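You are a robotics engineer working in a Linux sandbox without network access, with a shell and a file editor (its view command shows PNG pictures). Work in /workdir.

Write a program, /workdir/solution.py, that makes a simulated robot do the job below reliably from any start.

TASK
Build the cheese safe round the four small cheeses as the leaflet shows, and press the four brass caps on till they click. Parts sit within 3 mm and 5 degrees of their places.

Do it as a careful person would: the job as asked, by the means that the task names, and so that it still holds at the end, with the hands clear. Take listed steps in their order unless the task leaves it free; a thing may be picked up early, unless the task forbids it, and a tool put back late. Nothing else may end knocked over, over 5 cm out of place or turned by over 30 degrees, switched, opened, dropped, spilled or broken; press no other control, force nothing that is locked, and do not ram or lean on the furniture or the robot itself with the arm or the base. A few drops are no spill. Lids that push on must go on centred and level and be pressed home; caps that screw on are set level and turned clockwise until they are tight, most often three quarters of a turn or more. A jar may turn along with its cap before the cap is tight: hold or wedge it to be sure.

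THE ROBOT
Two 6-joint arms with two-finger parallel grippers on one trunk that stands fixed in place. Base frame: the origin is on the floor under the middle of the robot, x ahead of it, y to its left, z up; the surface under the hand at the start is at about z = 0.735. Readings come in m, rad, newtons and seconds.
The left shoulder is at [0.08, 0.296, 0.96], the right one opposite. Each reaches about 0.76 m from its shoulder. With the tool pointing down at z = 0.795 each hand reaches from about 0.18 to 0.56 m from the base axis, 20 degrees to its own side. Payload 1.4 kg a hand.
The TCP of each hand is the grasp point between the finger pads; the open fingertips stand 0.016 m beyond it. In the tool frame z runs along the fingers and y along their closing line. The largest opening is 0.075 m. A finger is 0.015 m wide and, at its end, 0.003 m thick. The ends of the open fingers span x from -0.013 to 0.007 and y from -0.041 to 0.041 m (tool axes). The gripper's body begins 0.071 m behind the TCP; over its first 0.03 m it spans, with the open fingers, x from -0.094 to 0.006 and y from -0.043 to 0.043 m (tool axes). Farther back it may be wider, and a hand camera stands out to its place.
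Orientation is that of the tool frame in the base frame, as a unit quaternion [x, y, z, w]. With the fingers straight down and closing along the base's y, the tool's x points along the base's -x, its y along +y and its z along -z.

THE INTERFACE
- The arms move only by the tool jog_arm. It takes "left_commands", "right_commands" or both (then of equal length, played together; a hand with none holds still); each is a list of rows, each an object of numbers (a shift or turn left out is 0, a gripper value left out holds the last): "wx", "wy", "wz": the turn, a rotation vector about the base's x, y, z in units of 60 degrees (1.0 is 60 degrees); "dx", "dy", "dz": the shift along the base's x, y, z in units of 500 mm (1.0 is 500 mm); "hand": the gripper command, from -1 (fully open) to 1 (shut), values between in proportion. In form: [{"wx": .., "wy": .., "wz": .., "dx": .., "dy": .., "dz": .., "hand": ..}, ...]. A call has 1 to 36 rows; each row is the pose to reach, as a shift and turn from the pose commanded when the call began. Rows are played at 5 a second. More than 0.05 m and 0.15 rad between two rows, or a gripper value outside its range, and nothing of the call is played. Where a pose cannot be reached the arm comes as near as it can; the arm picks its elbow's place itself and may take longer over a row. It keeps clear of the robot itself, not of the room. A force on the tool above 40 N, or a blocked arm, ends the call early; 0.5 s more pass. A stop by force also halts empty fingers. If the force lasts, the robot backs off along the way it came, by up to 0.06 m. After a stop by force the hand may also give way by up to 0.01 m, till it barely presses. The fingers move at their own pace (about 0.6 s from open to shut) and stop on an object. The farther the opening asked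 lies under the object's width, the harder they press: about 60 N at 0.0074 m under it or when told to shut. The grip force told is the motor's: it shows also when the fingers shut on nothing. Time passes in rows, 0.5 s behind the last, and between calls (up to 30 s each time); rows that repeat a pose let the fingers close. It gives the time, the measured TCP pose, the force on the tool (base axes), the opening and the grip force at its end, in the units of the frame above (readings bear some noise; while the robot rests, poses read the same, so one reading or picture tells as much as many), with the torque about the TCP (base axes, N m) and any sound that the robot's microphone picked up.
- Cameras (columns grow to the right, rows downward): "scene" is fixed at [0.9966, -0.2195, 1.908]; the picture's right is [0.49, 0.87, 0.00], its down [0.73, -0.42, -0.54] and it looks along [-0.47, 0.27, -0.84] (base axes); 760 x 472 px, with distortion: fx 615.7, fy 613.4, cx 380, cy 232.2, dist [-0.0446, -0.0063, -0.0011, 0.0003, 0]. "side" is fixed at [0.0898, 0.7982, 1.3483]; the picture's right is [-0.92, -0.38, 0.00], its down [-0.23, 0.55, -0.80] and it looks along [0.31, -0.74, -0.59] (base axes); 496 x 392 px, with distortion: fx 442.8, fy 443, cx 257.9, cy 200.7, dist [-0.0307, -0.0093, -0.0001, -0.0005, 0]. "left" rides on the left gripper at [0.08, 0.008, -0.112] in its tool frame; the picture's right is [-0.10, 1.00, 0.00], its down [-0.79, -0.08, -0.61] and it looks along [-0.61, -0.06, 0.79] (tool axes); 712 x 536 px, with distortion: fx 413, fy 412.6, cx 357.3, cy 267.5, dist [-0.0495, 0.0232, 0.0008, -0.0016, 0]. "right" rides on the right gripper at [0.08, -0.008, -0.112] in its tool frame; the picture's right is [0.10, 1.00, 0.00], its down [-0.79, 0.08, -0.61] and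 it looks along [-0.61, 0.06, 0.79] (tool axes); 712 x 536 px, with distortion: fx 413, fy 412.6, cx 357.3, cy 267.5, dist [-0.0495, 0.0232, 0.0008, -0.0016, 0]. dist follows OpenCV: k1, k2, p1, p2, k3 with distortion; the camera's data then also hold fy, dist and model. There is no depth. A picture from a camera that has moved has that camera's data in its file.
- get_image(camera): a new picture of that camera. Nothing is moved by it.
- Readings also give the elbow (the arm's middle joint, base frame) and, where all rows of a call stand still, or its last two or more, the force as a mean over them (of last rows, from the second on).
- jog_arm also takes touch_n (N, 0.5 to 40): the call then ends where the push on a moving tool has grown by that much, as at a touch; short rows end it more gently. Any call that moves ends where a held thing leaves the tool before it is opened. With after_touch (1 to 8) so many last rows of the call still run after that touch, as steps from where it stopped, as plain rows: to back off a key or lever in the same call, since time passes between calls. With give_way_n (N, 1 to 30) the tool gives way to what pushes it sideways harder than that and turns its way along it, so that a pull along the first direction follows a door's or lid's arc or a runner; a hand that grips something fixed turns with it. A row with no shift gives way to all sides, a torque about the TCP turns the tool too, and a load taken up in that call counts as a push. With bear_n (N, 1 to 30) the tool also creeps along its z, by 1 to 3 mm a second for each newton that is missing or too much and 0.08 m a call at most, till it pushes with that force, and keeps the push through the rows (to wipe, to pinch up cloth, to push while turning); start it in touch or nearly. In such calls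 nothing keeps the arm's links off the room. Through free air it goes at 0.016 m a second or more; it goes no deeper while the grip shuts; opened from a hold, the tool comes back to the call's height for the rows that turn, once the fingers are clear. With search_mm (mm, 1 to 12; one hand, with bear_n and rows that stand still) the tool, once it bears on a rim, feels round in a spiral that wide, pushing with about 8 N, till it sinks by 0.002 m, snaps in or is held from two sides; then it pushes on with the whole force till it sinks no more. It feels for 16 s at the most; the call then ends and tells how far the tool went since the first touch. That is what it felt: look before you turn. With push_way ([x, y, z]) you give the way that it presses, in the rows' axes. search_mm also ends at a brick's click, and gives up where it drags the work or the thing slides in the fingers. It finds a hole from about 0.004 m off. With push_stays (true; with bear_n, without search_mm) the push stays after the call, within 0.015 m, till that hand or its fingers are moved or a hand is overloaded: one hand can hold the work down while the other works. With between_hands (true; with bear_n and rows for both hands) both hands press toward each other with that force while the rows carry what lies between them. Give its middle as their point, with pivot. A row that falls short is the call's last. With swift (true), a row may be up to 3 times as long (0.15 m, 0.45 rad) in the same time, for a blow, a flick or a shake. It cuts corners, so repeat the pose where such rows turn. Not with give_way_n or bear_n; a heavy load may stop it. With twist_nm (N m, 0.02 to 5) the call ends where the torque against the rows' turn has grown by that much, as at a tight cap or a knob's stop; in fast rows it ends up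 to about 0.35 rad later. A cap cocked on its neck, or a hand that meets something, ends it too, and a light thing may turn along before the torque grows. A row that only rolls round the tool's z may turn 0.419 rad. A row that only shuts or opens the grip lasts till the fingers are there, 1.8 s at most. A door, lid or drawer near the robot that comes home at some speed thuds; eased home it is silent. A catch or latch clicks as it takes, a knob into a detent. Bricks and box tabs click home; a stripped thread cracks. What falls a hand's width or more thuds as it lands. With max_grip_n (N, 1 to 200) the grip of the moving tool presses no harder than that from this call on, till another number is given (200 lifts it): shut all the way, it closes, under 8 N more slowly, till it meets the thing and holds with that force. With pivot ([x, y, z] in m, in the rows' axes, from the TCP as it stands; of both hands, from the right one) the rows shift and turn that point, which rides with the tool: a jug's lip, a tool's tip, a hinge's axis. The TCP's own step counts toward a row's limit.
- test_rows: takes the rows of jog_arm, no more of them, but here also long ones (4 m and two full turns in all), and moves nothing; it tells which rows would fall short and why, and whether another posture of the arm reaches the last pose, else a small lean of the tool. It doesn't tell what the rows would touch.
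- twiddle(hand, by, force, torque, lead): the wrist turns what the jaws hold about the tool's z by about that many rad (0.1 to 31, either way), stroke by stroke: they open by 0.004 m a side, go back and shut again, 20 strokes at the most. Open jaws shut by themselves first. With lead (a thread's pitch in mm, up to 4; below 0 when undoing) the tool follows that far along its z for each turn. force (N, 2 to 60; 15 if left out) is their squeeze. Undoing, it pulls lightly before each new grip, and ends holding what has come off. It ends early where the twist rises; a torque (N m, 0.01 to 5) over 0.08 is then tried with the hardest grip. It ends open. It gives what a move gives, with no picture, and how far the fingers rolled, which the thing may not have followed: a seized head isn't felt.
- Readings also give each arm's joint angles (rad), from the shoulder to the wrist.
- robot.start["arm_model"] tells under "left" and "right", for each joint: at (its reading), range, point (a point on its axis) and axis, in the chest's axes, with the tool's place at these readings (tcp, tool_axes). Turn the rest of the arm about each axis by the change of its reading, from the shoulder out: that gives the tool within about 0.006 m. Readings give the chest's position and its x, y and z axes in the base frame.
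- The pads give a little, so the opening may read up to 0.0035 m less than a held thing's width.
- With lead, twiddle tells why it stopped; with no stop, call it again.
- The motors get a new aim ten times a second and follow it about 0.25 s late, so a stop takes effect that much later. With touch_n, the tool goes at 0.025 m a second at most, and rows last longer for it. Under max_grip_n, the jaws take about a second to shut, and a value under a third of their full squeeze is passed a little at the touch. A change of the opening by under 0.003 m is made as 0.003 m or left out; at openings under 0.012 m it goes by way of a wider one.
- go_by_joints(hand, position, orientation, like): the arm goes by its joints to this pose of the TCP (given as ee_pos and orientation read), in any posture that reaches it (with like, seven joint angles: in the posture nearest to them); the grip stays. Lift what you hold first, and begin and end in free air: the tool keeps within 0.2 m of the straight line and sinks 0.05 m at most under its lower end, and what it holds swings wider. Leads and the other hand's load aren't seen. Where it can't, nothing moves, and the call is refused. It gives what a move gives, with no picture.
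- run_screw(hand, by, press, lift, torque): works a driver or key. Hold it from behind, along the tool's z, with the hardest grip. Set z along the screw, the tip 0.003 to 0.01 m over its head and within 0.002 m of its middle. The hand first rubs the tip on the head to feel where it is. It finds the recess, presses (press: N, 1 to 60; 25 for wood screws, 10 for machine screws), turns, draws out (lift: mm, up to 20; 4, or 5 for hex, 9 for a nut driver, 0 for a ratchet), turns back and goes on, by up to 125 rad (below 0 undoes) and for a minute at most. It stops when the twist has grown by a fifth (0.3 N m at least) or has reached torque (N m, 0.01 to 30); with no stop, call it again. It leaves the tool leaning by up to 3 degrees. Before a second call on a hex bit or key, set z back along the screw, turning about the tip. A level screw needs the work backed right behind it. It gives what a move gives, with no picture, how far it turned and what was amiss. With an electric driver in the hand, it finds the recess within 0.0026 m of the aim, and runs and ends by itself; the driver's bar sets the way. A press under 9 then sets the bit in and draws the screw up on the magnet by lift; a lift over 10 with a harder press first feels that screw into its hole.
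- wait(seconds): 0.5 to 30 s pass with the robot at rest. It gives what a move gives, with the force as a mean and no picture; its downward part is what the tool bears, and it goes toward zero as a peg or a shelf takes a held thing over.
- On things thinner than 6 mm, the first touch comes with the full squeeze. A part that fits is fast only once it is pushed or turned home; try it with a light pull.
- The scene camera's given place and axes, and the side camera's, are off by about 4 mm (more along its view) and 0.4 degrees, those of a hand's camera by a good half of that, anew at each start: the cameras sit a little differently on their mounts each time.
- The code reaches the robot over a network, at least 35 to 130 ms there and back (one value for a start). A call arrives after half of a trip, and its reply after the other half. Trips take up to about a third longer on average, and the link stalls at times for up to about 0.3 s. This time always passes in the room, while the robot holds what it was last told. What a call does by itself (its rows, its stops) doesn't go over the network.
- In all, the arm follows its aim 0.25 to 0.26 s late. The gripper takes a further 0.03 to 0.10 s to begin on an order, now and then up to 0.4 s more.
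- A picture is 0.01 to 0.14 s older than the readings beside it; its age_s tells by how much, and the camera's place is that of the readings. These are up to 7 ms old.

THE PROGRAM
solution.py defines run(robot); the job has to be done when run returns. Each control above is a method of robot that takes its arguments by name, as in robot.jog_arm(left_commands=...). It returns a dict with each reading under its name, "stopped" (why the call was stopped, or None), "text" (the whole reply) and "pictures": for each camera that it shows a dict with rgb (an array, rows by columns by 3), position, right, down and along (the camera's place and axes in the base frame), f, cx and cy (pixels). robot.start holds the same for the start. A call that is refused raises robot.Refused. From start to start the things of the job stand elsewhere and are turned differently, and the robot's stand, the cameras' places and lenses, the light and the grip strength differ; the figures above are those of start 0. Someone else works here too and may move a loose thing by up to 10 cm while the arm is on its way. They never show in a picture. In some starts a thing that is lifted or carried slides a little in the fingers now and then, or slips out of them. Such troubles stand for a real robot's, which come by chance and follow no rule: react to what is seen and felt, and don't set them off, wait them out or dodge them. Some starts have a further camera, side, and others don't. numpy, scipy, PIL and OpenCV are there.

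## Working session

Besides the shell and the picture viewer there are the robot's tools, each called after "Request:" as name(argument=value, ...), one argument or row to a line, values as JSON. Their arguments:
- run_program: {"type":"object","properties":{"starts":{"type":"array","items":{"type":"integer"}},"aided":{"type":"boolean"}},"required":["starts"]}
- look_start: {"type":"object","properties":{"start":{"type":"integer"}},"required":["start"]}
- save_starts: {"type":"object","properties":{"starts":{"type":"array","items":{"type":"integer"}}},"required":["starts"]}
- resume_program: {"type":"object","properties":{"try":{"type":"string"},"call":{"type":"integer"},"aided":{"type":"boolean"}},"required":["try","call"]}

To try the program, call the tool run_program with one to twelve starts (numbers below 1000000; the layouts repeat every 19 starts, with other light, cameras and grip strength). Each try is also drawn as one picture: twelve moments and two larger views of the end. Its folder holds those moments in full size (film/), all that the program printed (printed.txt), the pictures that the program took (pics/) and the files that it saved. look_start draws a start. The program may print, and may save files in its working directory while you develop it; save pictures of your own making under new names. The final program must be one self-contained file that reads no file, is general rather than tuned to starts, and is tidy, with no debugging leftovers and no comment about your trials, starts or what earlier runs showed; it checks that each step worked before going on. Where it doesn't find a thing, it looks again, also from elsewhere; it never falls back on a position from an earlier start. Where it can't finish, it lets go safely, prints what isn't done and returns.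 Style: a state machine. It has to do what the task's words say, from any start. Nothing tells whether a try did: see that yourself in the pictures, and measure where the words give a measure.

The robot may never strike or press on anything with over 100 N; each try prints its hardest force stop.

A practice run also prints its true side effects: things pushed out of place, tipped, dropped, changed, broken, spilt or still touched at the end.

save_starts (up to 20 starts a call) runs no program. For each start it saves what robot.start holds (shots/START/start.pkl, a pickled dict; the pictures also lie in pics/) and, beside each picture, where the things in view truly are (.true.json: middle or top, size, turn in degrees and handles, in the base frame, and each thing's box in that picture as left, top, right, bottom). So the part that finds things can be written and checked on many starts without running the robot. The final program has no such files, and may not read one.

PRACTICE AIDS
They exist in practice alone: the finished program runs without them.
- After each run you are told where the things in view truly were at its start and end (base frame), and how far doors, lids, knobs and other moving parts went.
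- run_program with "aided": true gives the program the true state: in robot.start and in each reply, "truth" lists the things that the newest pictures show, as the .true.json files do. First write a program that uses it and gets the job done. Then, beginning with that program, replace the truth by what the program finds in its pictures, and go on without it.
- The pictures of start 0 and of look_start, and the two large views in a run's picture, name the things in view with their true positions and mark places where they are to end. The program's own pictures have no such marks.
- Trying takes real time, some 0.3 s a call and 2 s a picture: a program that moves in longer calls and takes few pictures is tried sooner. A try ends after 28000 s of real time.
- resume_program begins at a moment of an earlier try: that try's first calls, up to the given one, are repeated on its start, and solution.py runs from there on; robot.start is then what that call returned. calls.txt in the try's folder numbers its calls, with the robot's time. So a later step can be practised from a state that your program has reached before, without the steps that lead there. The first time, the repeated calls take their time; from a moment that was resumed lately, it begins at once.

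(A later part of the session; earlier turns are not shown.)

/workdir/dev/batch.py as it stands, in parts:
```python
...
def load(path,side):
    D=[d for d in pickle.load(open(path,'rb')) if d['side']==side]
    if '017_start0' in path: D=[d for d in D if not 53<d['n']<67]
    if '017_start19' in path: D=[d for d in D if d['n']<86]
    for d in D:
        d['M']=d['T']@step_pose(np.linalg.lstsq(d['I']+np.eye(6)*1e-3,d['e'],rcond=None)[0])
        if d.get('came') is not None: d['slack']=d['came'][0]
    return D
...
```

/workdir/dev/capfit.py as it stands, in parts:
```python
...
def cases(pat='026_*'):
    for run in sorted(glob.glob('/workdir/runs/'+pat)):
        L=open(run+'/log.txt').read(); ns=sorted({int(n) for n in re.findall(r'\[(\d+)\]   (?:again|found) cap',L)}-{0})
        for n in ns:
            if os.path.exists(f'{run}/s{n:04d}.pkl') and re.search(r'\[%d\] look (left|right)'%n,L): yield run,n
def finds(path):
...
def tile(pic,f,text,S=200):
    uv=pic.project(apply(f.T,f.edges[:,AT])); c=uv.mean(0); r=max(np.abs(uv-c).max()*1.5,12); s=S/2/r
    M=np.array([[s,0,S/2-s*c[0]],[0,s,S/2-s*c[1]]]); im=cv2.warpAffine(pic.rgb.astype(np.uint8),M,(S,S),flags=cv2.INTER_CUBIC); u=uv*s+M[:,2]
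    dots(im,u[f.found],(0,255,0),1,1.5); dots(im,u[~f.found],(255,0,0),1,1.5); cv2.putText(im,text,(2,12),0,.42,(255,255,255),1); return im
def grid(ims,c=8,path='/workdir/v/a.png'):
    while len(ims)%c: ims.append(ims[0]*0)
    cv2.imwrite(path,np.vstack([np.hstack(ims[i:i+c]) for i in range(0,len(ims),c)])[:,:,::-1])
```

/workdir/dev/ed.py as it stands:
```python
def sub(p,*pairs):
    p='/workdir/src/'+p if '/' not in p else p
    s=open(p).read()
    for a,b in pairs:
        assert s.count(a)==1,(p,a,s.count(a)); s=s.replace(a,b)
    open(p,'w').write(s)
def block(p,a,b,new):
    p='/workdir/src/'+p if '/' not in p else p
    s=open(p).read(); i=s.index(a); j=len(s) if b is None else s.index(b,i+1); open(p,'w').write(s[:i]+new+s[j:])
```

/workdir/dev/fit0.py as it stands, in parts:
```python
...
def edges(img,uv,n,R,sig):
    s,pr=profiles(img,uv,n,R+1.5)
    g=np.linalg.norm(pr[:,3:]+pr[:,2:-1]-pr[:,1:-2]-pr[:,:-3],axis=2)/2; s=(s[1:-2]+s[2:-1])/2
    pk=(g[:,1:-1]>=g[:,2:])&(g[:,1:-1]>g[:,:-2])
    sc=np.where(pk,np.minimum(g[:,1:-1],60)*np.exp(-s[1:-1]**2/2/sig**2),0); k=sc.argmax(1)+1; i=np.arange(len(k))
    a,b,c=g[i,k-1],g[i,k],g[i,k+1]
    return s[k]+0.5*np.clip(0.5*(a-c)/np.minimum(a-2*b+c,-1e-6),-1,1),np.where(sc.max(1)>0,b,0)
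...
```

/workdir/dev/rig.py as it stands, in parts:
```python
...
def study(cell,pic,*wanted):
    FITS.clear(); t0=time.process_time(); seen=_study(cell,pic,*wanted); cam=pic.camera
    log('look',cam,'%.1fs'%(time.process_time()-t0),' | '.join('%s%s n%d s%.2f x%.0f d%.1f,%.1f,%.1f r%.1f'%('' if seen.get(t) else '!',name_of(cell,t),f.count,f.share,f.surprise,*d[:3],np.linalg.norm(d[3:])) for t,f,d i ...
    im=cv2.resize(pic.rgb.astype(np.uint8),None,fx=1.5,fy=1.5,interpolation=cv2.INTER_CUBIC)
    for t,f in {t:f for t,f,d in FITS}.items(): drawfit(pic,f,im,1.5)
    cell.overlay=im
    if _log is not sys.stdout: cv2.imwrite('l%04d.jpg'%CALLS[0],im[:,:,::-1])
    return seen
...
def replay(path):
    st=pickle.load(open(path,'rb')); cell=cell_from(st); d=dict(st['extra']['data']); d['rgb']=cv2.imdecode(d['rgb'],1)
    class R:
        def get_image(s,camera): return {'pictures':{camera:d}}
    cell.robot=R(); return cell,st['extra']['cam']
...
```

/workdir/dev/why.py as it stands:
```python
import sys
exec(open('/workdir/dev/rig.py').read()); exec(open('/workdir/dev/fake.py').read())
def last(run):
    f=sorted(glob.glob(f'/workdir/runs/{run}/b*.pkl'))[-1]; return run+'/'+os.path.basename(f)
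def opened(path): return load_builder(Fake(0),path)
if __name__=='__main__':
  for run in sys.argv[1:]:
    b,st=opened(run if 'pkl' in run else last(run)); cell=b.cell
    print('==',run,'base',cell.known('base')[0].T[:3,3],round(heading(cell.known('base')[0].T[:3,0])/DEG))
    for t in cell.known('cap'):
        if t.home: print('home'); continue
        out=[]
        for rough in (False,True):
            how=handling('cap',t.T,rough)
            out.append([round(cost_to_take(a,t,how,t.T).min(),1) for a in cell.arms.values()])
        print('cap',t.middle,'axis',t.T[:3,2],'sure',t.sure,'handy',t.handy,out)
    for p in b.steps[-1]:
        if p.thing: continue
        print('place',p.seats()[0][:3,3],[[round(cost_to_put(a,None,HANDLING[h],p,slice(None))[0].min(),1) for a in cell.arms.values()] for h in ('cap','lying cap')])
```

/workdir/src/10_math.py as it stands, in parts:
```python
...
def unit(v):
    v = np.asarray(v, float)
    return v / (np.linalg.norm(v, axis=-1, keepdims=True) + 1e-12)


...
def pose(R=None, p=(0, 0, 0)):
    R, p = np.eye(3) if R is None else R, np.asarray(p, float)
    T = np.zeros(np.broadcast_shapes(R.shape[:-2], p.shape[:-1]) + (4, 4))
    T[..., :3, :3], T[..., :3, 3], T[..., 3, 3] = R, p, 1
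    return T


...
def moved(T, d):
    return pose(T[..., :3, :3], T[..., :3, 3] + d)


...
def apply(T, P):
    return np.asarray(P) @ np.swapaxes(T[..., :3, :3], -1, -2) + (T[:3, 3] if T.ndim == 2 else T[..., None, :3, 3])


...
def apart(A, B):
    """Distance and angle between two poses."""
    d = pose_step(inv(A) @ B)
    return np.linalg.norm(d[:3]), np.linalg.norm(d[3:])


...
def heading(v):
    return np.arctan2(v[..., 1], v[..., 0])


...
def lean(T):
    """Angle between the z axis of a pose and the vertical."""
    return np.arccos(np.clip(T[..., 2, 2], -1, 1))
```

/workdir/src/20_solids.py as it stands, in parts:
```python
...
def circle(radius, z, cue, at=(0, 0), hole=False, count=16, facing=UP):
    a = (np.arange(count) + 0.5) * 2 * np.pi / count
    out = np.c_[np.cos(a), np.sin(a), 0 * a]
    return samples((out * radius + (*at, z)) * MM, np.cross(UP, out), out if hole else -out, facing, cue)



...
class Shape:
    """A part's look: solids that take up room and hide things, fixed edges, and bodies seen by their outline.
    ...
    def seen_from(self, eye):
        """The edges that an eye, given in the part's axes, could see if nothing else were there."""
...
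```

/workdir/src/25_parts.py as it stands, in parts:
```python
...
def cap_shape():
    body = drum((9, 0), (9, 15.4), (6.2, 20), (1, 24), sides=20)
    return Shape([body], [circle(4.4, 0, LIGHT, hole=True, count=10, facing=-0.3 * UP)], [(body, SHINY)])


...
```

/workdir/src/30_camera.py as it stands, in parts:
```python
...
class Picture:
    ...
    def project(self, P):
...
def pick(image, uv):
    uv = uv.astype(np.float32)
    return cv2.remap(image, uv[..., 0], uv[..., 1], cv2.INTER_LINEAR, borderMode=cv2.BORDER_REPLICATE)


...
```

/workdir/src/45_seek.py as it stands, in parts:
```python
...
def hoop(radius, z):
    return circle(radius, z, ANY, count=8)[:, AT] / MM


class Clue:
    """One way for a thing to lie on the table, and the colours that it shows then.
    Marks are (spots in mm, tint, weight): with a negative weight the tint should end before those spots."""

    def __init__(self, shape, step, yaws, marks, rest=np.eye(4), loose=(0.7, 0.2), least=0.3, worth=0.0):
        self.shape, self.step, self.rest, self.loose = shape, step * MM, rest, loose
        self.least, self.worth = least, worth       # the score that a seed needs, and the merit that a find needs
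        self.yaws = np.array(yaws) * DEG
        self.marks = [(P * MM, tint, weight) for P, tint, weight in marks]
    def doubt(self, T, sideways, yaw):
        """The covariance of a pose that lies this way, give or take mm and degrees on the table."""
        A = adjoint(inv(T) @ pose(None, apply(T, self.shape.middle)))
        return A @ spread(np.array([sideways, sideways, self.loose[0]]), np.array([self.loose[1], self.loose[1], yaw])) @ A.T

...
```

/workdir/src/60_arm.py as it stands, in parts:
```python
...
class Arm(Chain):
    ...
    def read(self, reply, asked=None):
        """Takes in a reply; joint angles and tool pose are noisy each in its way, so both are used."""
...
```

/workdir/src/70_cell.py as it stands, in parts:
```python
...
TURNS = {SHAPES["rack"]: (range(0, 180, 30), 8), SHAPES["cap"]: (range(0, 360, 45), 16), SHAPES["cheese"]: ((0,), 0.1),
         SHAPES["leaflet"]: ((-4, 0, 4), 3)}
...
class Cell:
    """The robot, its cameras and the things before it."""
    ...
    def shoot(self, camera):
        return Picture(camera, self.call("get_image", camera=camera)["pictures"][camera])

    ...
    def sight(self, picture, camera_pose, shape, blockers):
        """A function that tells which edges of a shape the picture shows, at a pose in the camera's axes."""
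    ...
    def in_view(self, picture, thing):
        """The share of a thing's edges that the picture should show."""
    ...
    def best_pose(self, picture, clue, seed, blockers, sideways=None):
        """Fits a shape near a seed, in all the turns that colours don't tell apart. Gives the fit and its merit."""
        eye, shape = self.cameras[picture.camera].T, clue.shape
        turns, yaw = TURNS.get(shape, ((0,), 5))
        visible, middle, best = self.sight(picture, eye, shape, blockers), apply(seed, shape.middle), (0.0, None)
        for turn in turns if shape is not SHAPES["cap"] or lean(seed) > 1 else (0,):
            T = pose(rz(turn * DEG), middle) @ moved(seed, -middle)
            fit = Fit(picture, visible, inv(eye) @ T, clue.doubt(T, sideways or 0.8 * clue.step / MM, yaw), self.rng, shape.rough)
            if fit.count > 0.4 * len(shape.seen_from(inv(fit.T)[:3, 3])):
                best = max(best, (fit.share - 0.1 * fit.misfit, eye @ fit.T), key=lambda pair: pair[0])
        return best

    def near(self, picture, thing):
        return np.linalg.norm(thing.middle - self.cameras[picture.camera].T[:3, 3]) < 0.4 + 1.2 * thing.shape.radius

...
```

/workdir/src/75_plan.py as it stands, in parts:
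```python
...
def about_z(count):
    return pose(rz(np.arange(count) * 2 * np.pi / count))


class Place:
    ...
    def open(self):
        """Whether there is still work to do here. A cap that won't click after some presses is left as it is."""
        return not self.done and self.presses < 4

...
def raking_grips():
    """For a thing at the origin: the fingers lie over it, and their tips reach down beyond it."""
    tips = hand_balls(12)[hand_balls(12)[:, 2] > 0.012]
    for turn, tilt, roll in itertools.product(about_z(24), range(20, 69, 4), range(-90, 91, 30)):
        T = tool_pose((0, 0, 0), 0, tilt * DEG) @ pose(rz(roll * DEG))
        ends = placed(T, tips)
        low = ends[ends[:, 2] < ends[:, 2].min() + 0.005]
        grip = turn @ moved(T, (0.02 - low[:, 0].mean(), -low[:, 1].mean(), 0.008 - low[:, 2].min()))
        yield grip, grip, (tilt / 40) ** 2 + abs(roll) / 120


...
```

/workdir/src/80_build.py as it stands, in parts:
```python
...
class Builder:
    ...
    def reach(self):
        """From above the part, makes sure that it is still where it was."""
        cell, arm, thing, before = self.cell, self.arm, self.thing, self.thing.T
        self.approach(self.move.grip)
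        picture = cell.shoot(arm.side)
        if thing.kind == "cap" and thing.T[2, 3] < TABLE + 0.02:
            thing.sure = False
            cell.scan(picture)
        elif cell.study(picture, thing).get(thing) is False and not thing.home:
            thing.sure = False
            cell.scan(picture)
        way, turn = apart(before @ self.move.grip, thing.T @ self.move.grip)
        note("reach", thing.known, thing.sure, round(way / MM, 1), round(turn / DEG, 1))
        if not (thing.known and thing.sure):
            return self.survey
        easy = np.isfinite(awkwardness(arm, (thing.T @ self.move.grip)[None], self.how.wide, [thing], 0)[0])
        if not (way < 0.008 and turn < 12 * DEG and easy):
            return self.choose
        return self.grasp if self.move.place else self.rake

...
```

View /workdir/v/a.png

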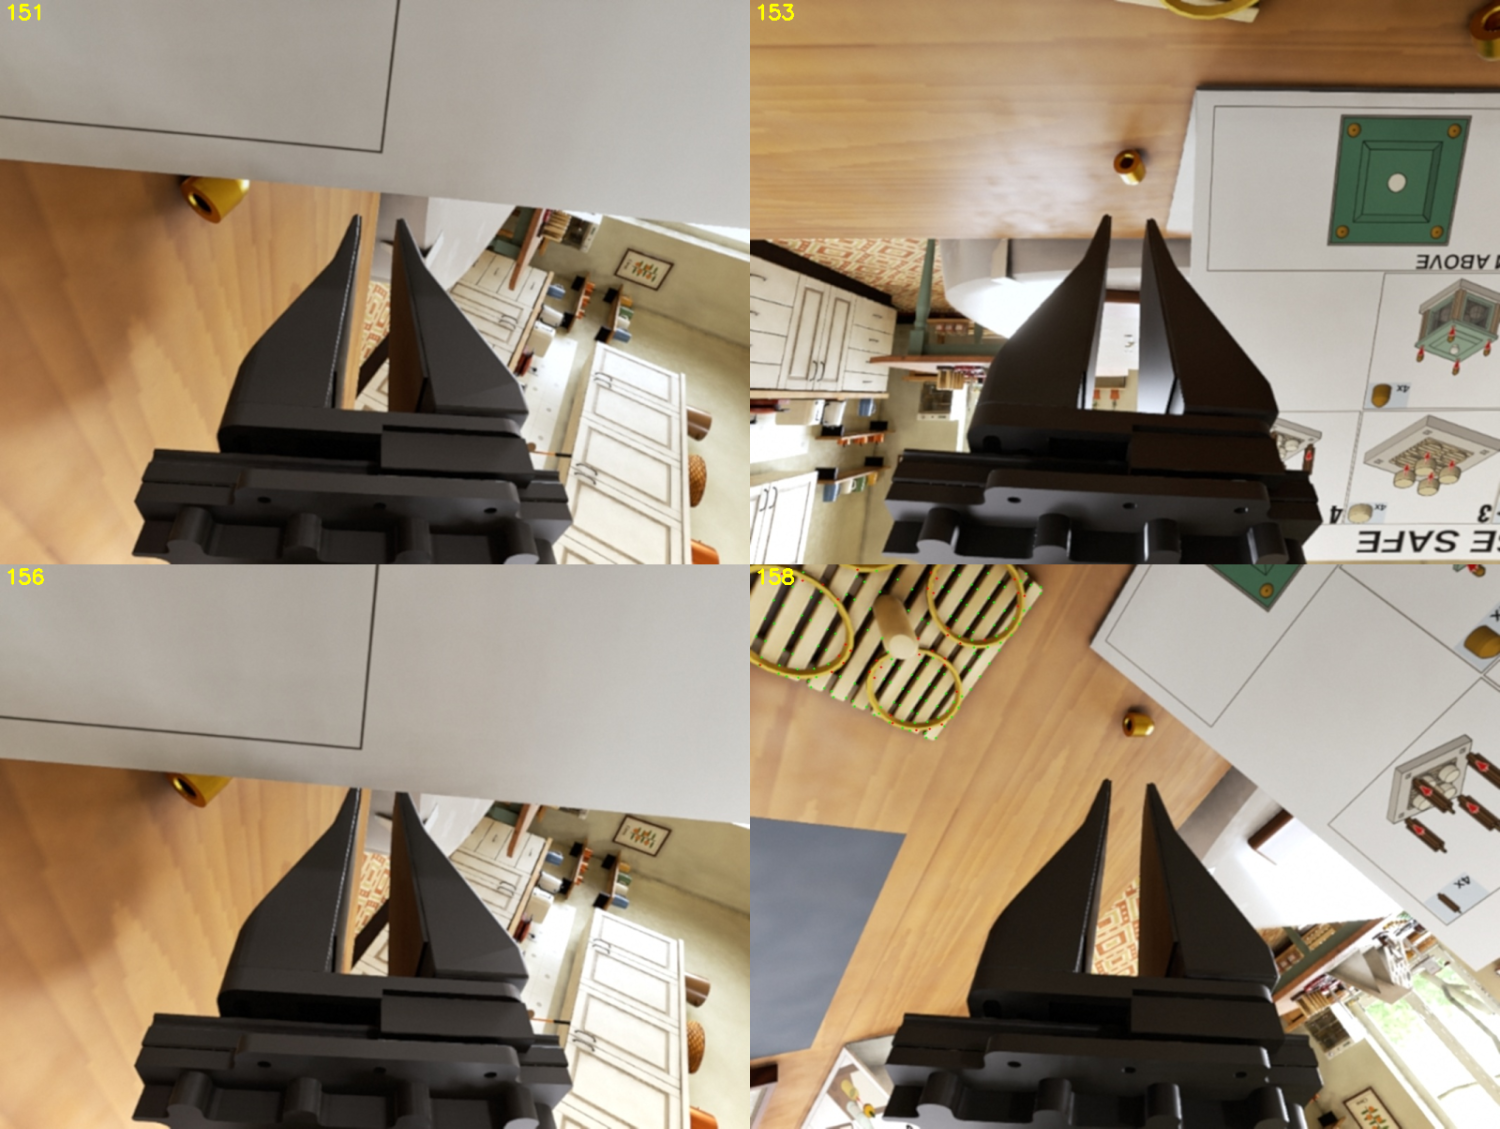

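```bash
cd /workdir && export OMP_NUM_THREADS=1; cat > /tmp/e.py <<'E'
exec(open('/workdir/dev/ed.py').read())
sub('75_plan.py',
('''    for turn, tilt, roll in itertools.product(about_z(24), range(20, 69, 4), range(-90, 91, 30)):
''','''    for tilt, roll, short in itertools.product(range(20, 73, 4), range(-90, 91, 30), (0, 0.01, 0.02)):
'''),
('''        grip = turn @ moved(T, (0.02 - low[:, 0].mean(), -low[:, 1].mean(), 0.008 - low[:, 2].min()))
        yield grip, grip, (tilt / 40) ** 2 + abs(roll) / 120
''','''        for grip in about_z(24) @ moved(T, (0.02 - short - low[:, 0].mean(), -low[:, 1].mean(), 0.008 + short / 5 - low[:, 2].min())):
            yield grip, grip, (tilt / 40) ** 2 + abs(roll) / 120 + short / 0.004
'''))
sub('80_build.py',
('''        if thing.kind == "cap" and thing.T[2, 3] < TABLE + 0.02:
''','''        if thing.kind == "cap" and thing.T[2, 3] < TABLE + 0.02 and cell.in_view(picture, thing) > (0.6 if self.move.place else 0.95):
'''),
('''        elif cell.study(picture, thing).get(thing) is False and not thing.home:
''','''        elif self.move.place and cell.study(picture, thing).get(thing) is False and not thing.home:
'''))
E
python3 /tmp/e.py; cat dev/capfit.py; cat src/40_fit.py
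```

```text
import sys,re
__name__='x'
exec(open('/workdir/dev/why.py').read())
log=lambda *a:0
def cases(pat='026_*'):
    for run in sorted(glob.glob('/workdir/runs/'+pat)):
        L=open(run+'/log.txt').read(); ns=sorted({int(n) for n in re.findall(r'\[(\d+)\]   (?:again|found) cap',L)}-{0})
        for n in ns:
            if os.path.exists(f'{run}/s{n:04d}.pkl') and re.search(r'\[%d\] look (left|right)'%n,L): yield run,n
def finds(path):
    "all cap finds in a picture: (pic, fit, merit, T)"
    global note
    cell,cam=replay(path); pic=cell.shoot(cam); out=[]; notes=[]
    note=lambda *a:notes.append(a); old=Cell.take_in
    def take(c,p,t,clue,T):
        eye=c.cameras[p.camera]; old(c,p,t,clue,T)
        if t.kind=='cap': out.append((pic,Fit(p,c.sight(p,eye.T,clue.shape,c.blockers(t)),inv(eye.T)@T,clue.doubt(T,2,2),c.rng),t.sure,T))
    Cell.take_in=take
    for t in cell.known('cap'):
        if not t.home and cell.in_view(pic,t)>.6 and cell.near(pic,t): t.sure=False
    cell.scan(pic); Cell.take_in=old; FITS.clear(); return out
def tile(pic,f,text,S=200):
    uv=pic.project(apply(f.T,f.edges[:,AT])); c=uv.mean(0); r=max(np.abs(uv-c).max()*1.5,12); s=S/2/r
    M=np.array([[s,0,S/2-s*c[0]],[0,s,S/2-s*c[1]]]); im=cv2.warpAffine(pic.rgb.astype(np.uint8),M,(S,S),flags=cv2.INTER_CUBIC); u=uv*s+M[:,2]
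    dots(im,u[f.found],(0,255,0),1,1.5); dots(im,u[~f.found],(255,0,0),1,1.5); cv2.putText(im,text,(2,12),0,.42,(255,255,255),1); return im
def grid(ims,c=8,path='/workdir/v/a.png'):
    while len(ims)%c: ims.append(ims[0]*0)
    cv2.imwrite(path,np.vstack([np.hstack(ims[i:i+c]) for i in range(0,len(ims),c)])[:,:,::-1])

# ---------------------------------------------------------------- fitting a shape to a picture

class Outline:
    """Edge samples of a shape at a pose T in the camera's axes, as they fall in the picture."""

    def __init__(self, picture, edges, T):
        self.edges, self.cue = edges, edges[:, CUE].astype(int)
        P = apply(T, edges[:, AT])
        self.uv = picture.project(P)
        along = unit(picture.project(P + 1e-4 * edges[:, ALONG] @ T[:3, :3].T) - self.uv)
        normal = np.c_[-along[:, 1], along[:, 0]]
        inward = picture.project(P + 1e-4 * edges[:, INWARD] @ T[:3, :3].T) - self.uv
        self.normal = normal * np.where((normal * inward).sum(1) < 0, -1, 1)[:, None]
        n = self.normal * picture.focal / P[:, 2:]
        pull = np.c_[n, -(n * P[:, :2]).sum(1) / P[:, 2]] @ T[:3, :3]
        self.slope = np.c_[pull, np.cross(edges[:, AT], pull)]      # pixels along the normal per change of pose

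    def weigh(self, root):
        """For a doubt of root times its transpose: how each sample moves with it, and how much each should count.
        The few samples that alone fix some direction count for more."""
        slope = self.slope @ root
        say = (slope @ np.linalg.inv(slope.T @ slope + np.eye(6) * len(slope) * 0.05) * slope).sum(1) + 1e-9
        return slope, 0.4 / len(say) + 0.6 * say / say.sum()


def search_pose(picture, edges, T, root, rng):
    """Coarse to fine random search for the pose, among those that the doubt allows, whose edges show best."""
    edges = edges[::max(1, len(edges) // 130)]
    outline = Outline(picture, edges, T)
    slope, weight = outline.weigh(root)
    gram = slope.T @ (slope * weight[:, None])
    reach = np.sqrt(np.trace(gram))
    if reach < 1.2:
        return T
    levels = [w for w in (12, 8, 5, 3, 2, 1.5) if w <= max(1.5, 0.6 * reach)]
    z = np.vstack([np.zeros((1, 6)), rng.normal(size=(int(np.clip(120 * reach, 300, 1800)), 6)) * 1.25])
    for width in levels + [1.5]:
        d = z @ root.T
        R = T[:3, :3] @ Rotation.from_rotvec(d[:, 3:]).as_matrix()
        P = edges[:, AT] @ R.transpose(0, 2, 1) + apply(T, d[:, :3])[:, None]
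        uv = picture.project(P.astype(np.float32))
        step = contrast(picture.cues(width / 2 if width > 2 else 0), outline.cue,
                        uv + outline.normal * width, uv - outline.normal * width)
        step[np.any((uv < 1) | (uv > picture.size - 2), -1)] = 0.15
        order = np.argsort(0.006 * (z ** 2).sum(1) - step @ weight)
        best = z[order[:24]]
        jitter = np.linalg.cholesky(np.linalg.inv(gram * (3.0 / width) ** 2 + np.eye(6) * 3))
        z = np.vstack([best, np.repeat(best, 18, 0) + rng.normal(size=(24 * 18, 6)) @ jitter.T])
    return T @ step_pose(root @ best[0])


def find_edges(picture, outline, reach):
    """For each sample: the distance to the likeliest edge along its normal, and how clear that edge is."""
    s = np.arange(-np.ceil(reach) - 2, np.ceil(reach) + 2.1, 0.5)
    path = outline.uv + s[:, None, None] * outline.normal
    beside = np.c_[-outline.normal[:, 1], outline.normal[:, 0]]
    colour = sum(pick(picture.rgb, path + beside * k) for k in (-1.0, 0.0, 1.0)) / 3
    change = np.linalg.norm(colour[3:] + colour[2:-1] - colour[1:-2] - colour[:-3], axis=2) / 2
    middle, s = (path[1:-2] + path[2:-1]) / 2, (s[1:-2] + s[2:-1]) / 2
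    clear = contrast(picture.cues(0), outline.cue, middle + 1.5 * outline.normal, middle - 1.5 * outline.normal)
    clear = np.maximum(clear, np.minimum(change / 25, 0.7 * (outline.cue == ANY) + 0.45 * (outline.cue >= GLOSSY)))
    peak = np.zeros(change.shape, bool)
    peak[1:-1] = (change[1:-1] >= change[2:]) & (change[1:-1] > change[:-2]) & (change[1:-1] > 3)
    merit = peak * clear * np.sqrt(np.minimum(change, 30)) * np.exp(-(s[:, None] / reach) ** 2)
    k, i = np.clip(merit.argmax(0), 1, len(s) - 2), np.arange(len(outline.uv))
    a, b, c = change[k - 1, i], change[k, i], change[k + 1, i]
    offset = s[k] + 0.5 * np.clip(0.5 * (a - c) / np.minimum(a - 2 * b + c, -1e-6), -1, 1)
    return offset, np.where(merit[k, i] > 0, np.clip((clear[k, i] - 0.1) / 0.5, 0, 1), 0)


class Fit:
    """What a picture tells of a pose: information and evidence about its change from the expected one."""

    def __init__(self, picture, visible, expected, cov, rng, rough=0.0):
        self.T, self.share, self.count, self.surprise = expected, 0.0, 0, 0.0
        edges = visible(expected)
        if len(edges) < 8:
            return
        root = np.linalg.cholesky(cov + np.eye(6) * 1e-14)
        T = search_pose(picture, edges, expected, root, rng)
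        prior, glare = np.linalg.inv(cov + np.eye(6) * 1e-14), 0.0
        blur = np.hypot(1, rough * picture.focal[0] / np.linalg.norm(T[:3, 3]))
        for turn, reach in enumerate(np.array([2, 1, 0.5, 0]) + 1.5 * blur):
            if turn < 2:
                edges = visible(T)
                if len(edges) < 8:
                    return
            outline = Outline(picture, edges, T)
            offset, clear = find_edges(picture, outline, reach)
            now = pose_step(inv(expected) @ T)
            wanted = offset + outline.slope @ now
            for _ in range(4):
                weight = clear / (1 + ((wanted - outline.slope @ now - glare) / (0.4 * reach)) ** 2) ** 2
                weight /= (0.35 * blur) ** 2 * (3 + weight.sum() / 25)       # neighbouring samples share their errors
                common = weight / (weight.sum() + (0.3 * blur) ** -2)        # all edges may show a little too far out or in
                pull = (outline.slope - common @ outline.slope) * weight[:, None]
                self.information, self.evidence = pull.T @ outline.slope, pull.T @ wanted
                now = np.linalg.solve(prior + self.information, self.evidence)
                glare = common @ (wanted - outline.slope @ now)
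            T = expected @ step_pose(now)
        self.T, self.edges = T, edges
        self.miss, self.glare = wanted - outline.slope @ now - glare, glare
        self.found = (clear > 0.3) & (np.abs(self.miss) < blur)
        self.count, self.share = len(edges), self.found @ outline.weigh(root)[1]
        self.surprise, self.misfit = now @ prior @ now, np.where(self.found, np.abs(self.miss) / blur, 1).mean()
```

```bash
cd /workdir && export OMP_NUM_THREADS=1; cat > dev/flip.py <<'E'
exec(open('/workdir/dev/capfit.py').read())
C=list(cases())+list(cases('03[23]_*')); out=[]
for run,n in C:
    for pic,f,sure,T in finds(f'{run}/s{n:04d}.pkl'):
        if np.linalg.norm(f.T[:3,3])<.42 and lean(T)>1: out.append((run,n,T,f.T,f.share,tile(pic,f,'%s %d %.0f s%.2f'%(run[-2:],n,heading(T[:3,2])/DEG,f.share),150)))
pickle.dump(out,open('/tmp/flip.pkl','wb')); print(len(C),len(out))
E
time timeout 560 python3 dev/flip.py
```

```text
120 184
real	2m32.277s
user	2m28.146s
sys	0m2.465s
```

```bash
cd /workdir && export OMP_NUM_THREADS=1; cat > /tmp/n.py <<'E'
exec(open('/workdir/dev/capfit.py').read())
out=pickle.load(open('/tmp/flip.pkl','rb')); groups=[]
for o in out:
    m=apply(o[2],(0,0,.011))
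    for g in groups:
        if g[0][0][-2:]==o[0][-2:] and np.linalg.norm(apply(g[0][2],(0,0,.011))-m)<.022: g.append(o); break
    else: groups.append([o])
ims=[]; bad=0
for g in groups:
    A=np.array([o[2][:3,2] for o in g]); D=np.degrees(np.arccos(np.clip(A@A.T,-1,1)))
    if D.max()>25:
        bad+=1; seen=[]
        for o in g:
            if sum(abs(o[2][:3,2]@s[:3,2]-1)<.02 for s in seen)<2: ims.append(o[5]); seen.append(o[2])
print(len(groups),sum(len(g)>1 for g in groups),bad,len(ims)); grid(ims[:50],10)
E
python3 /tmp/n.py
```

```text
62 45 5 14
```

View /workdir/v/a.png

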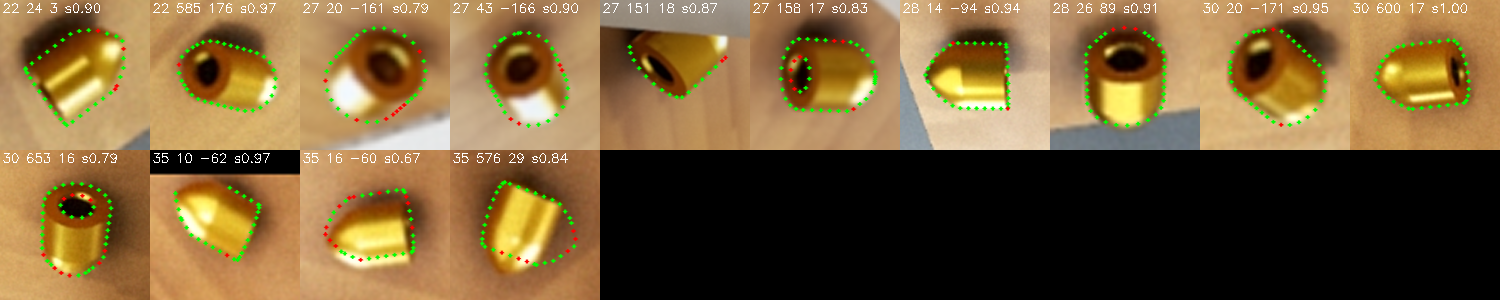

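```bash
cd /workdir && export OMP_NUM_THREADS=1; cat src/30_camera.py | sed -n 1,80p; cat > /tmp/e.py <<'E'
exec(open('/workdir/dev/ed.py').read())
sub('45_seek.py',('''class Clue:''','''def hollowness(picture, T):
    """For a cap at T in the camera's axes: 1 if its hole faces the camera and is dark, -1 if it should be and isn't."""
    mouth, body = (pick(picture.rgb, picture.project(apply(T, P * MM))[None])[0, :, 0]
                   for P in (hoop(2, 0), np.vstack([hoop(7, 5), hoop(7, 13)])))
    facing = np.clip(unit(T[:3, 3]) @ T[:3, 2] / 0.4, 0, 1)
    return facing * np.clip((0.6 - np.percentile(mouth, 30) / (np.median(body) + 1)) / 0.15, -1, 1)


class Clue:'''))
sub('70_cell.py',('''                best = max(best, (fit.share - 0.1 * fit.misfit, eye @ fit.T), key=lambda pair: pair[0])
''','''                merit = fit.share - 0.1 * fit.misfit + (0.2 * hollowness(picture, fit.T) if shape is SHAPES["cap"] else 0)
                best = max(best, (merit, eye @ fit.T), key=lambda pair: pair[0])
'''))
E
python3 /tmp/e.py; time timeout 560 python3 dev/flip.py; python3 /tmp/n.py
```

```text
# ---------------------------------------------------------------- pictures

class Picture:
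    """One picture with its lens, and the cue maps in which the parts' edges are sought."""

    def __init__(self, camera, data):
        self.camera = camera
        self.rgb = np.asarray(data["rgb"], np.float32)
        self.focal = np.array([data["f"], data.get("fy", data["f"])])
        self.centre = np.array([data["cx"], data["cy"]]) - 0.5
        self.dist = np.asarray(data.get("dist", np.zeros(5)), float)
        self.size = np.array(self.rgb.shape[1::-1])
        u, _, v = np.linalg.svd(np.array([data["right"], data["down"], data["along"]]).T)
        self.given = pose(u @ v, data["position"])
        self.maps = {}

    def project(self, P):
        xy = P[..., :2] / np.maximum(P[..., 2:], 1e-3)
        x, y = xy[..., 0], xy[..., 1]
        k1, k2, p1, p2 = self.dist[:4]
        r = np.minimum(x * x + y * y, 1.6)
        gain = 1 + r * (k1 + k2 * r)
        bent = np.stack([x * gain + 2 * p1 * x * y + p2 * (r + 2 * x * x),
                         y * gain + 2 * p2 * x * y + p1 * (r + 2 * y * y)], -1)
        return bent * self.focal + self.centre

    def rays(self, uv):
        K = np.array([[self.focal[0], 0, self.centre[0]], [0, self.focal[1], self.centre[1]], [0, 0, 1]])
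        xy = cv2.undistortPoints(np.asarray(uv, float).reshape(-1, 1, 2), K, self.dist).reshape(-1, 2)
        return np.c_[xy, np.ones(len(xy))]

    def shows(self, P, border=4):
        uv = self.project(P)
        return (P[..., 2] > 0.02) & np.all((uv > border) & (uv < self.size - 1 - border), -1)

    def cues(self, blur):
        """Maps in which a part stands out by about one from what is round it."""
        if blur not in self.maps:
            if blur == 0:
                r, g, b = cv2.split(np.log(cv2.GaussianBlur(self.rgb, (0, 0), 0.7) + 12))
                light, green, brass = (r + g + b) / 3, (g - r) / 0.3, (0.3 * r + 0.7 * g - b) / 0.35
                self.maps[0] = np.stack([b / 0.45, green, light / 0.25, brass, -light / 0.5, light / 0.2, green, brass])
            else:
                self.maps[blur] = np.stack([cv2.GaussianBlur(m, (0, 0), blur) for m in self.cues(0)])
        return self.maps[blur]

    def tints(self):
        """Maps, from 0 to 1, of how well each pixel has the kit's colours."""
        def above(x, width):
            return np.clip(0.5 + x / width, 0, 1)

        def blurred(image, width):
            return cv2.GaussianBlur(image, (0, 0), width)

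        r, g, b = cv2.split(np.log(blurred(self.rgb, 0.7) + 12))
        red, yellow, light = r - g, g - b, (r + g + b) / 3
        grain = blurred(np.abs(light - blurred(light, 2)), 2.5)
        return np.stack([above(0.17 - red, 0.1) * above(red + 0.1, 0.08) * above(0.33 - yellow, 0.14) * above(light - 4.85, 0.5),
                         above(-0.1 - red, 0.1) * above(yellow + 0.03, 0.1),
                         above(yellow - 0.72, 0.3) * above(0.58 - red, 0.2),
                         above(4.4 - light, 0.5) * above(red - 0.15, 0.2),
                         above(grain - 0.06, 0.08) * blurred(above(yellow - 0.25, 0.2) * above(0.35 - red, 0.1), 2)])


def pick(image, uv):
    uv = uv.astype(np.float32)
    return cv2.remap(image, uv[..., 0], uv[..., 1], cv2.INTER_LINEAR, borderMode=cv2.BORDER_REPLICATE)


def contrast(maps, cue, inside, outside):
    """How well the cue maps step down from the inside points to the outside ones; edges run along axis 1."""
    step = np.zeros(inside.shape[:2], np.float32)
    for c in np.unique(cue):
        own = cue == c
        d = pick(maps[c], inside[:, own]) - pick(maps[c], outside[:, own])
        step[:, own] = np.abs(d) * 0.7 if c == ANY else d
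    return np.clip(step, -0.4, 1)

120 184
62 45 4 13
real	2m32.769s
user	2m29.362s
sys	0m2.047s
```

View /workdir/v/a.png

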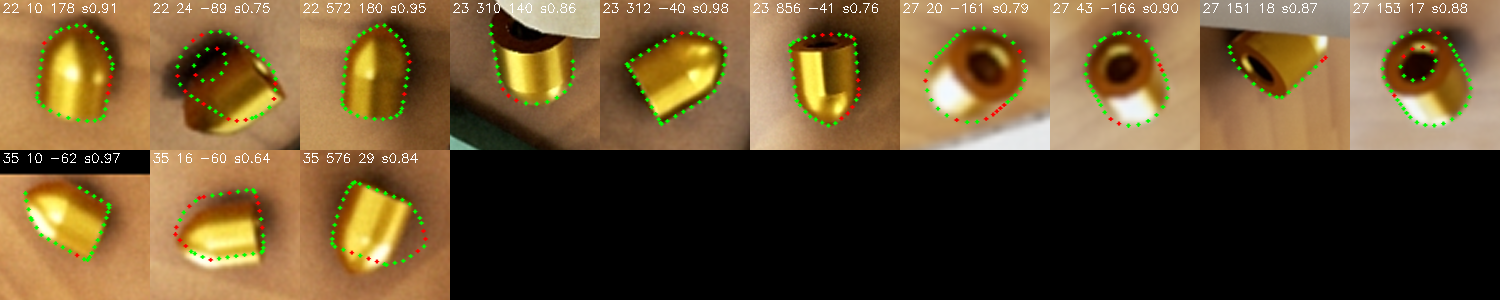

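```bash
cd /workdir && export OMP_NUM_THREADS=1; cat > /tmp/h.py <<'E'
exec(open('/workdir/dev/capfit.py').read())
out=pickle.load(open('/tmp/flip.pkl','rb')); ims=[]
for r,n,h in (('27',20,-161),('27',43,-166),('35',576,29),('22',24,-89),('35',16,-60)):
    o=[o for o in out if o[0].endswith('026_start'+r) and o[1]==n and abs(heading(o[2][:3,2])/DEG-h)<1][0]; m=apply(o[2],(0,0,.012))
    _bp=Cell.best_pose; got=[]
    def bp(cell,picture,clue,seed,blockers,sideways=None):
        if clue.shape is SHAPES['cap'] and lean(seed)>1 and np.linalg.norm(apply(seed,clue.shape.middle)-m)<.012 and not got:
            eye,shape=cell.cameras[picture.camera].T,clue.shape; visible,middle=cell.sight(picture,eye,shape,blockers),apply(seed,shape.middle); got.append(1)
            for turn in range(0,360,45):
                T=pose(rz(turn*DEG),middle)@moved(seed,-middle); f=Fit(picture,visible,inv(eye)@T,clue.doubt(T,2.4,16),cell.rng)
                ims.append(tile(picture,f,'%.0f s%.2f m%.2f h%.1f'%(heading((eye@f.T)[:3,2])/DEG,f.share,f.misfit,hollowness(picture,f.T)),180))
        return _bp(cell,picture,clue,seed,blockers)
    Cell.best_pose=bp; finds(f'{o[0]}/s{n:04d}.pkl'); Cell.best_pose=_bp
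grid(ims,8)
E
python3 /tmp/h.py
```

```text
(no output)
```

View /workdir/v/a.png

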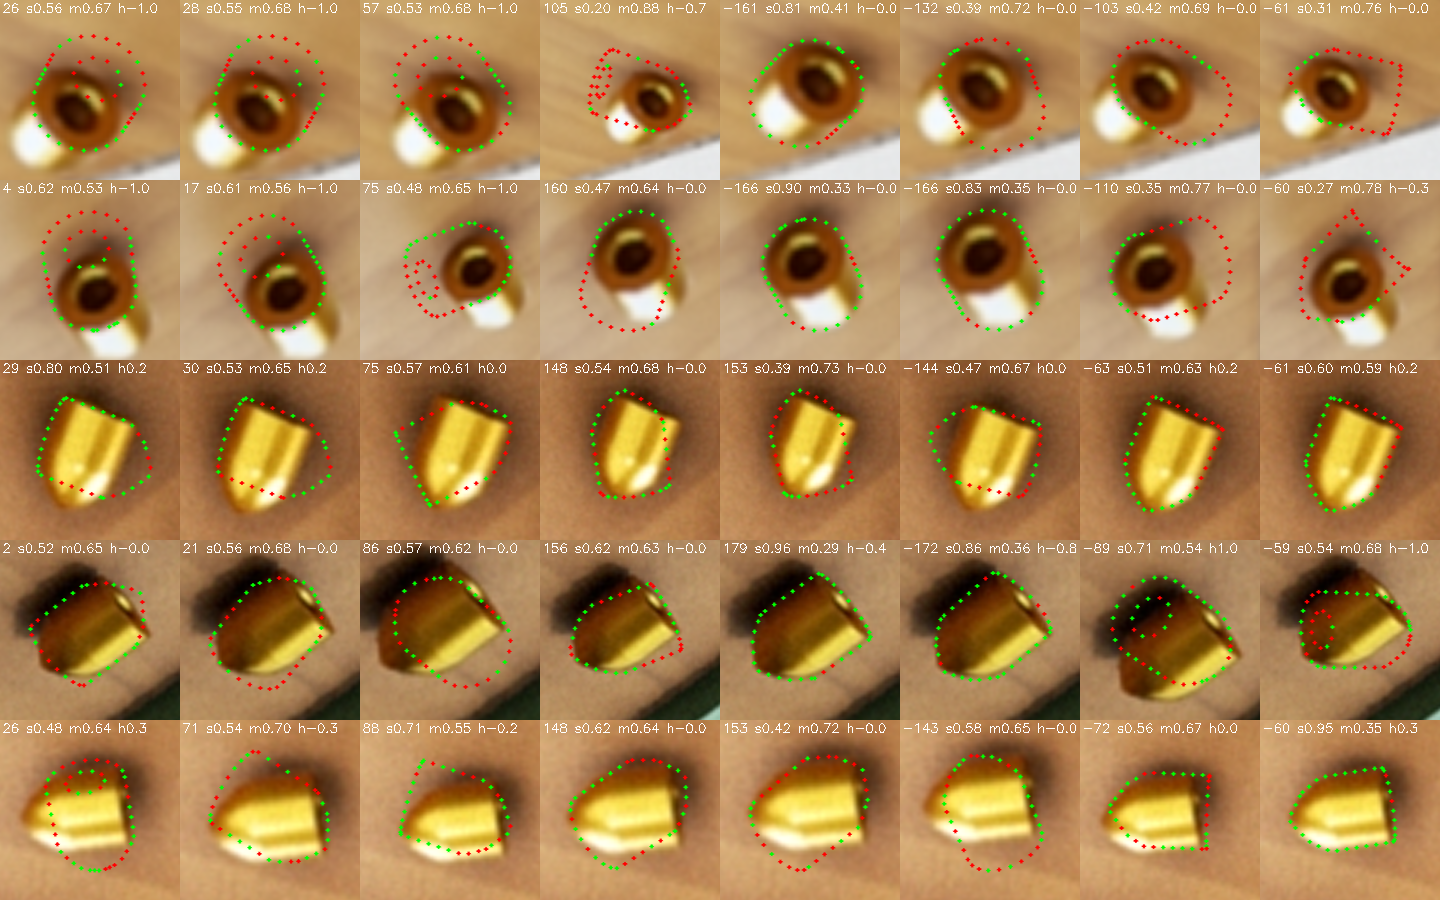

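```bash
cd /workdir && export OMP_NUM_THREADS=1; cat > /tmp/e.py <<'E'
exec(open('/workdir/dev/ed.py').read())
block('45_seek.py','def hollowness','class Clue:','''def hollowness(picture, T):
    """For a cap at T in the camera's axes: 1 if its hole faces the camera and is dark, -1 if it should be and isn't."""
    hole, rim = (np.percentile(pick(picture.rgb, picture.project(apply(T, hoop(r, 0) * MM))[None])[..., 0], 25) for r in (2, 6.8))
    facing = np.clip(unit(T[:3, 3]) @ T[:3, 2] / 0.3 - 0.7, 0, 1)
    return facing * np.clip((0.75 - hole / (rim + 1)) / 0.2, -1, 1)


''')
block('70_cell.py','    def best_pose','    def near(','''    def best_pose(self, picture, clue, seed, blockers):
        """Fits a shape near a seed, in all the turns that colours don't tell apart. Gives the best fit's merit and pose.
        A lying cap is tried once more from that pose, as its two ends look much alike."""
        eye, shape, cap = self.cameras[picture.camera].T, clue.shape, clue.shape is SHAPES["cap"]
        visible, (turns, yaw) = self.sight(picture, eye, shape, blockers), TURNS.get(shape, ((0,), 5))

        def tried(T, turn, sideways, yaw):
            middle = apply(T, shape.middle)
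            T = pose(rz(turn * DEG), middle) @ moved(T, -middle)
            fit = Fit(picture, visible, inv(eye) @ T, clue.doubt(T, sideways, yaw), self.rng, shape.rough)
            if fit.count <= 0.4 * len(shape.seen_from(inv(fit.T)[:3, 3])):
                return 0.0, T
            return fit.share - 0.1 * fit.misfit + (0.2 * hollowness(picture, fit.T) if cap else 0), eye @ fit.T

        fits = [tried(seed, turn, 0.8 * clue.step / MM, yaw) for turn in (turns if not cap or lean(seed) > 1 else (0,))]
        merit, T = max(fits, key=lambda fit: fit[0])
        if cap and lean(seed) > 1 and merit > 0.5:
            fits += [tried(T, turn, 1.2, 8) for turn in (0, 90, 180, 270)]
        return max(fits, key=lambda fit: fit[0])

''')
E
python3 /tmp/e.py; grep -n "best_pose" src/*.py; time timeout 560 python3 dev/flip.py; python3 /tmp/n.py
```

```text
src/70_cell.py:188:    def best_pose(self, picture, clue, seed, blockers):
src/70_cell.py:219:                merit, T = self.best_pose(picture, clue, seed, blockers)
120 183
60 45 4 12
real	2m58.962s
user	2m54.682s
sys	0m2.371s
```

View /workdir/v/a.png

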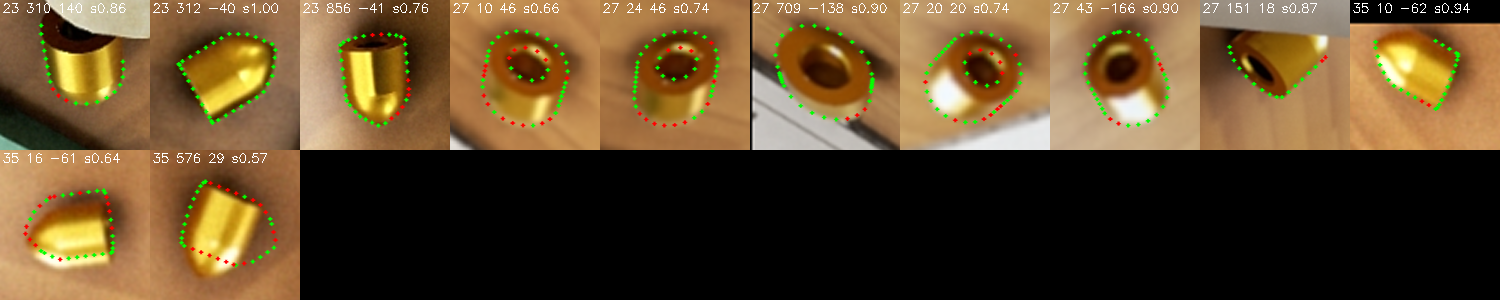

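```bash
cd /workdir && export OMP_NUM_THREADS=1; cat > /tmp/h.py <<'E'
exec(open('/workdir/dev/capfit.py').read())
out=pickle.load(open('/tmp/flip.pkl','rb')); rng=np.random.default_rng(0); R=[]; ims=[]
body=SHAPES['cap'].solids[0]
V={'none':Shape([body],[],[(body,SHINY)])}
for r in (4.0,4.4,4.8):
  for nm,c in (('L',LIGHT),('A',ANY),('S',SHINY)): V['%s%.1f'%(nm,r)]=Shape([body],[circle(r,0,c,hole=True,count=10,facing=-.3*UP)],[(body,SHINY)])
for o in out:
    if unit(o[3][:3,3])@o[3][:3,2]<.45 or np.linalg.norm(o[3][:3,3])>.33: continue
    cell,cam=replay(f'{o[0]}/s{o[1]:04d}.pkl'); pic=cell.shoot(cam)
    if hollowness(pic,o[3])<.5: continue
    row=[]
    for k,s in V.items():
        f=Fit(pic,lambda T:s.seen_from(inv(T)[:3,3]),o[3],CLUES['cap'][0].doubt(o[2],1,4),rng)
        h=np.linalg.norm(f.edges[:,:2],axis=1)<.005; h&=np.abs(f.edges[:,2])<1e-6
        row.append((f.share,f.found[h].mean() if h.any() else 0,np.median(f.miss[h])*f.T[2,3]/413*1e3 if h.any() else 0))
        if k=='A4.4' and len(ims)<16: ims.append(tile(pic,f,'%.2f'%f.share,180))
    R.append(row)
R=np.array(R); print(len(R))
for k,m in zip(V,R.mean(0)): print(k,m)
grid(ims,8)
E
python3 /tmp/h.py
```

```text
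17
none [0.9 0.  0. ]
L4.0 [0.88 0.8  0.02]
A4.0 [0.88 0.81 0.01]
S4.0 [0.88 0.8  0.05]
L4.4 [ 0.85  0.6  -0.25]
A4.4 [ 0.86  0.68 -0.03]
S4.4 [0.87 0.67 0.03]
L4.8 [ 0.83  0.54 -0.44]
A4.8 [0.9  0.83 0.02]
S4.8 [0.89 0.82 0.02]
```

View /workdir/v/a.png

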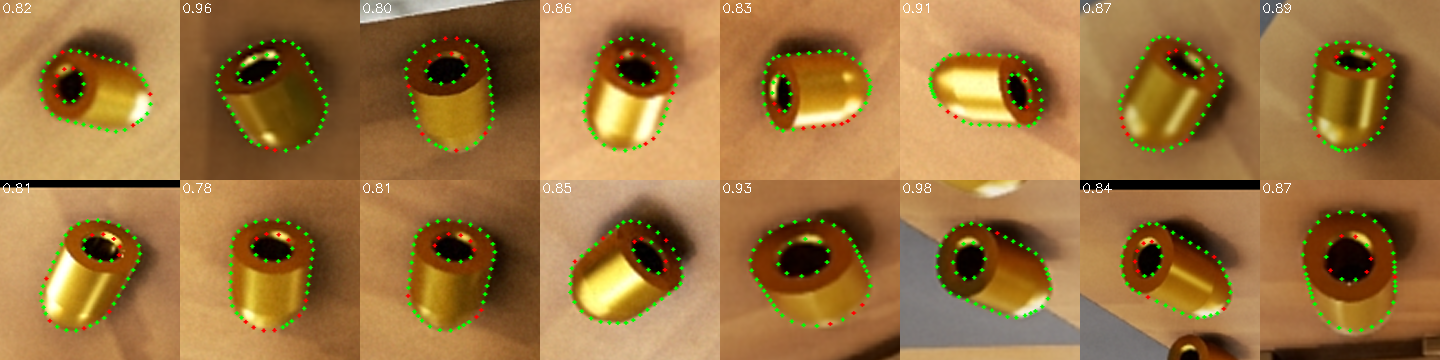

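```bash
cd /workdir && export OMP_NUM_THREADS=1; sed -i 's/circle(4.4, 0, LIGHT, hole=True, count=10/circle(4.9, 0, ANY, hole=True, count=10/' src/25_parts.py; sed -i 's/0.2 \* hollowness/0.25 * hollowness/' src/70_cell.py; timeout 560 python3 dev/flip.py; python3 /tmp/n.py
```

```text
120 182
61 44 4 13
```

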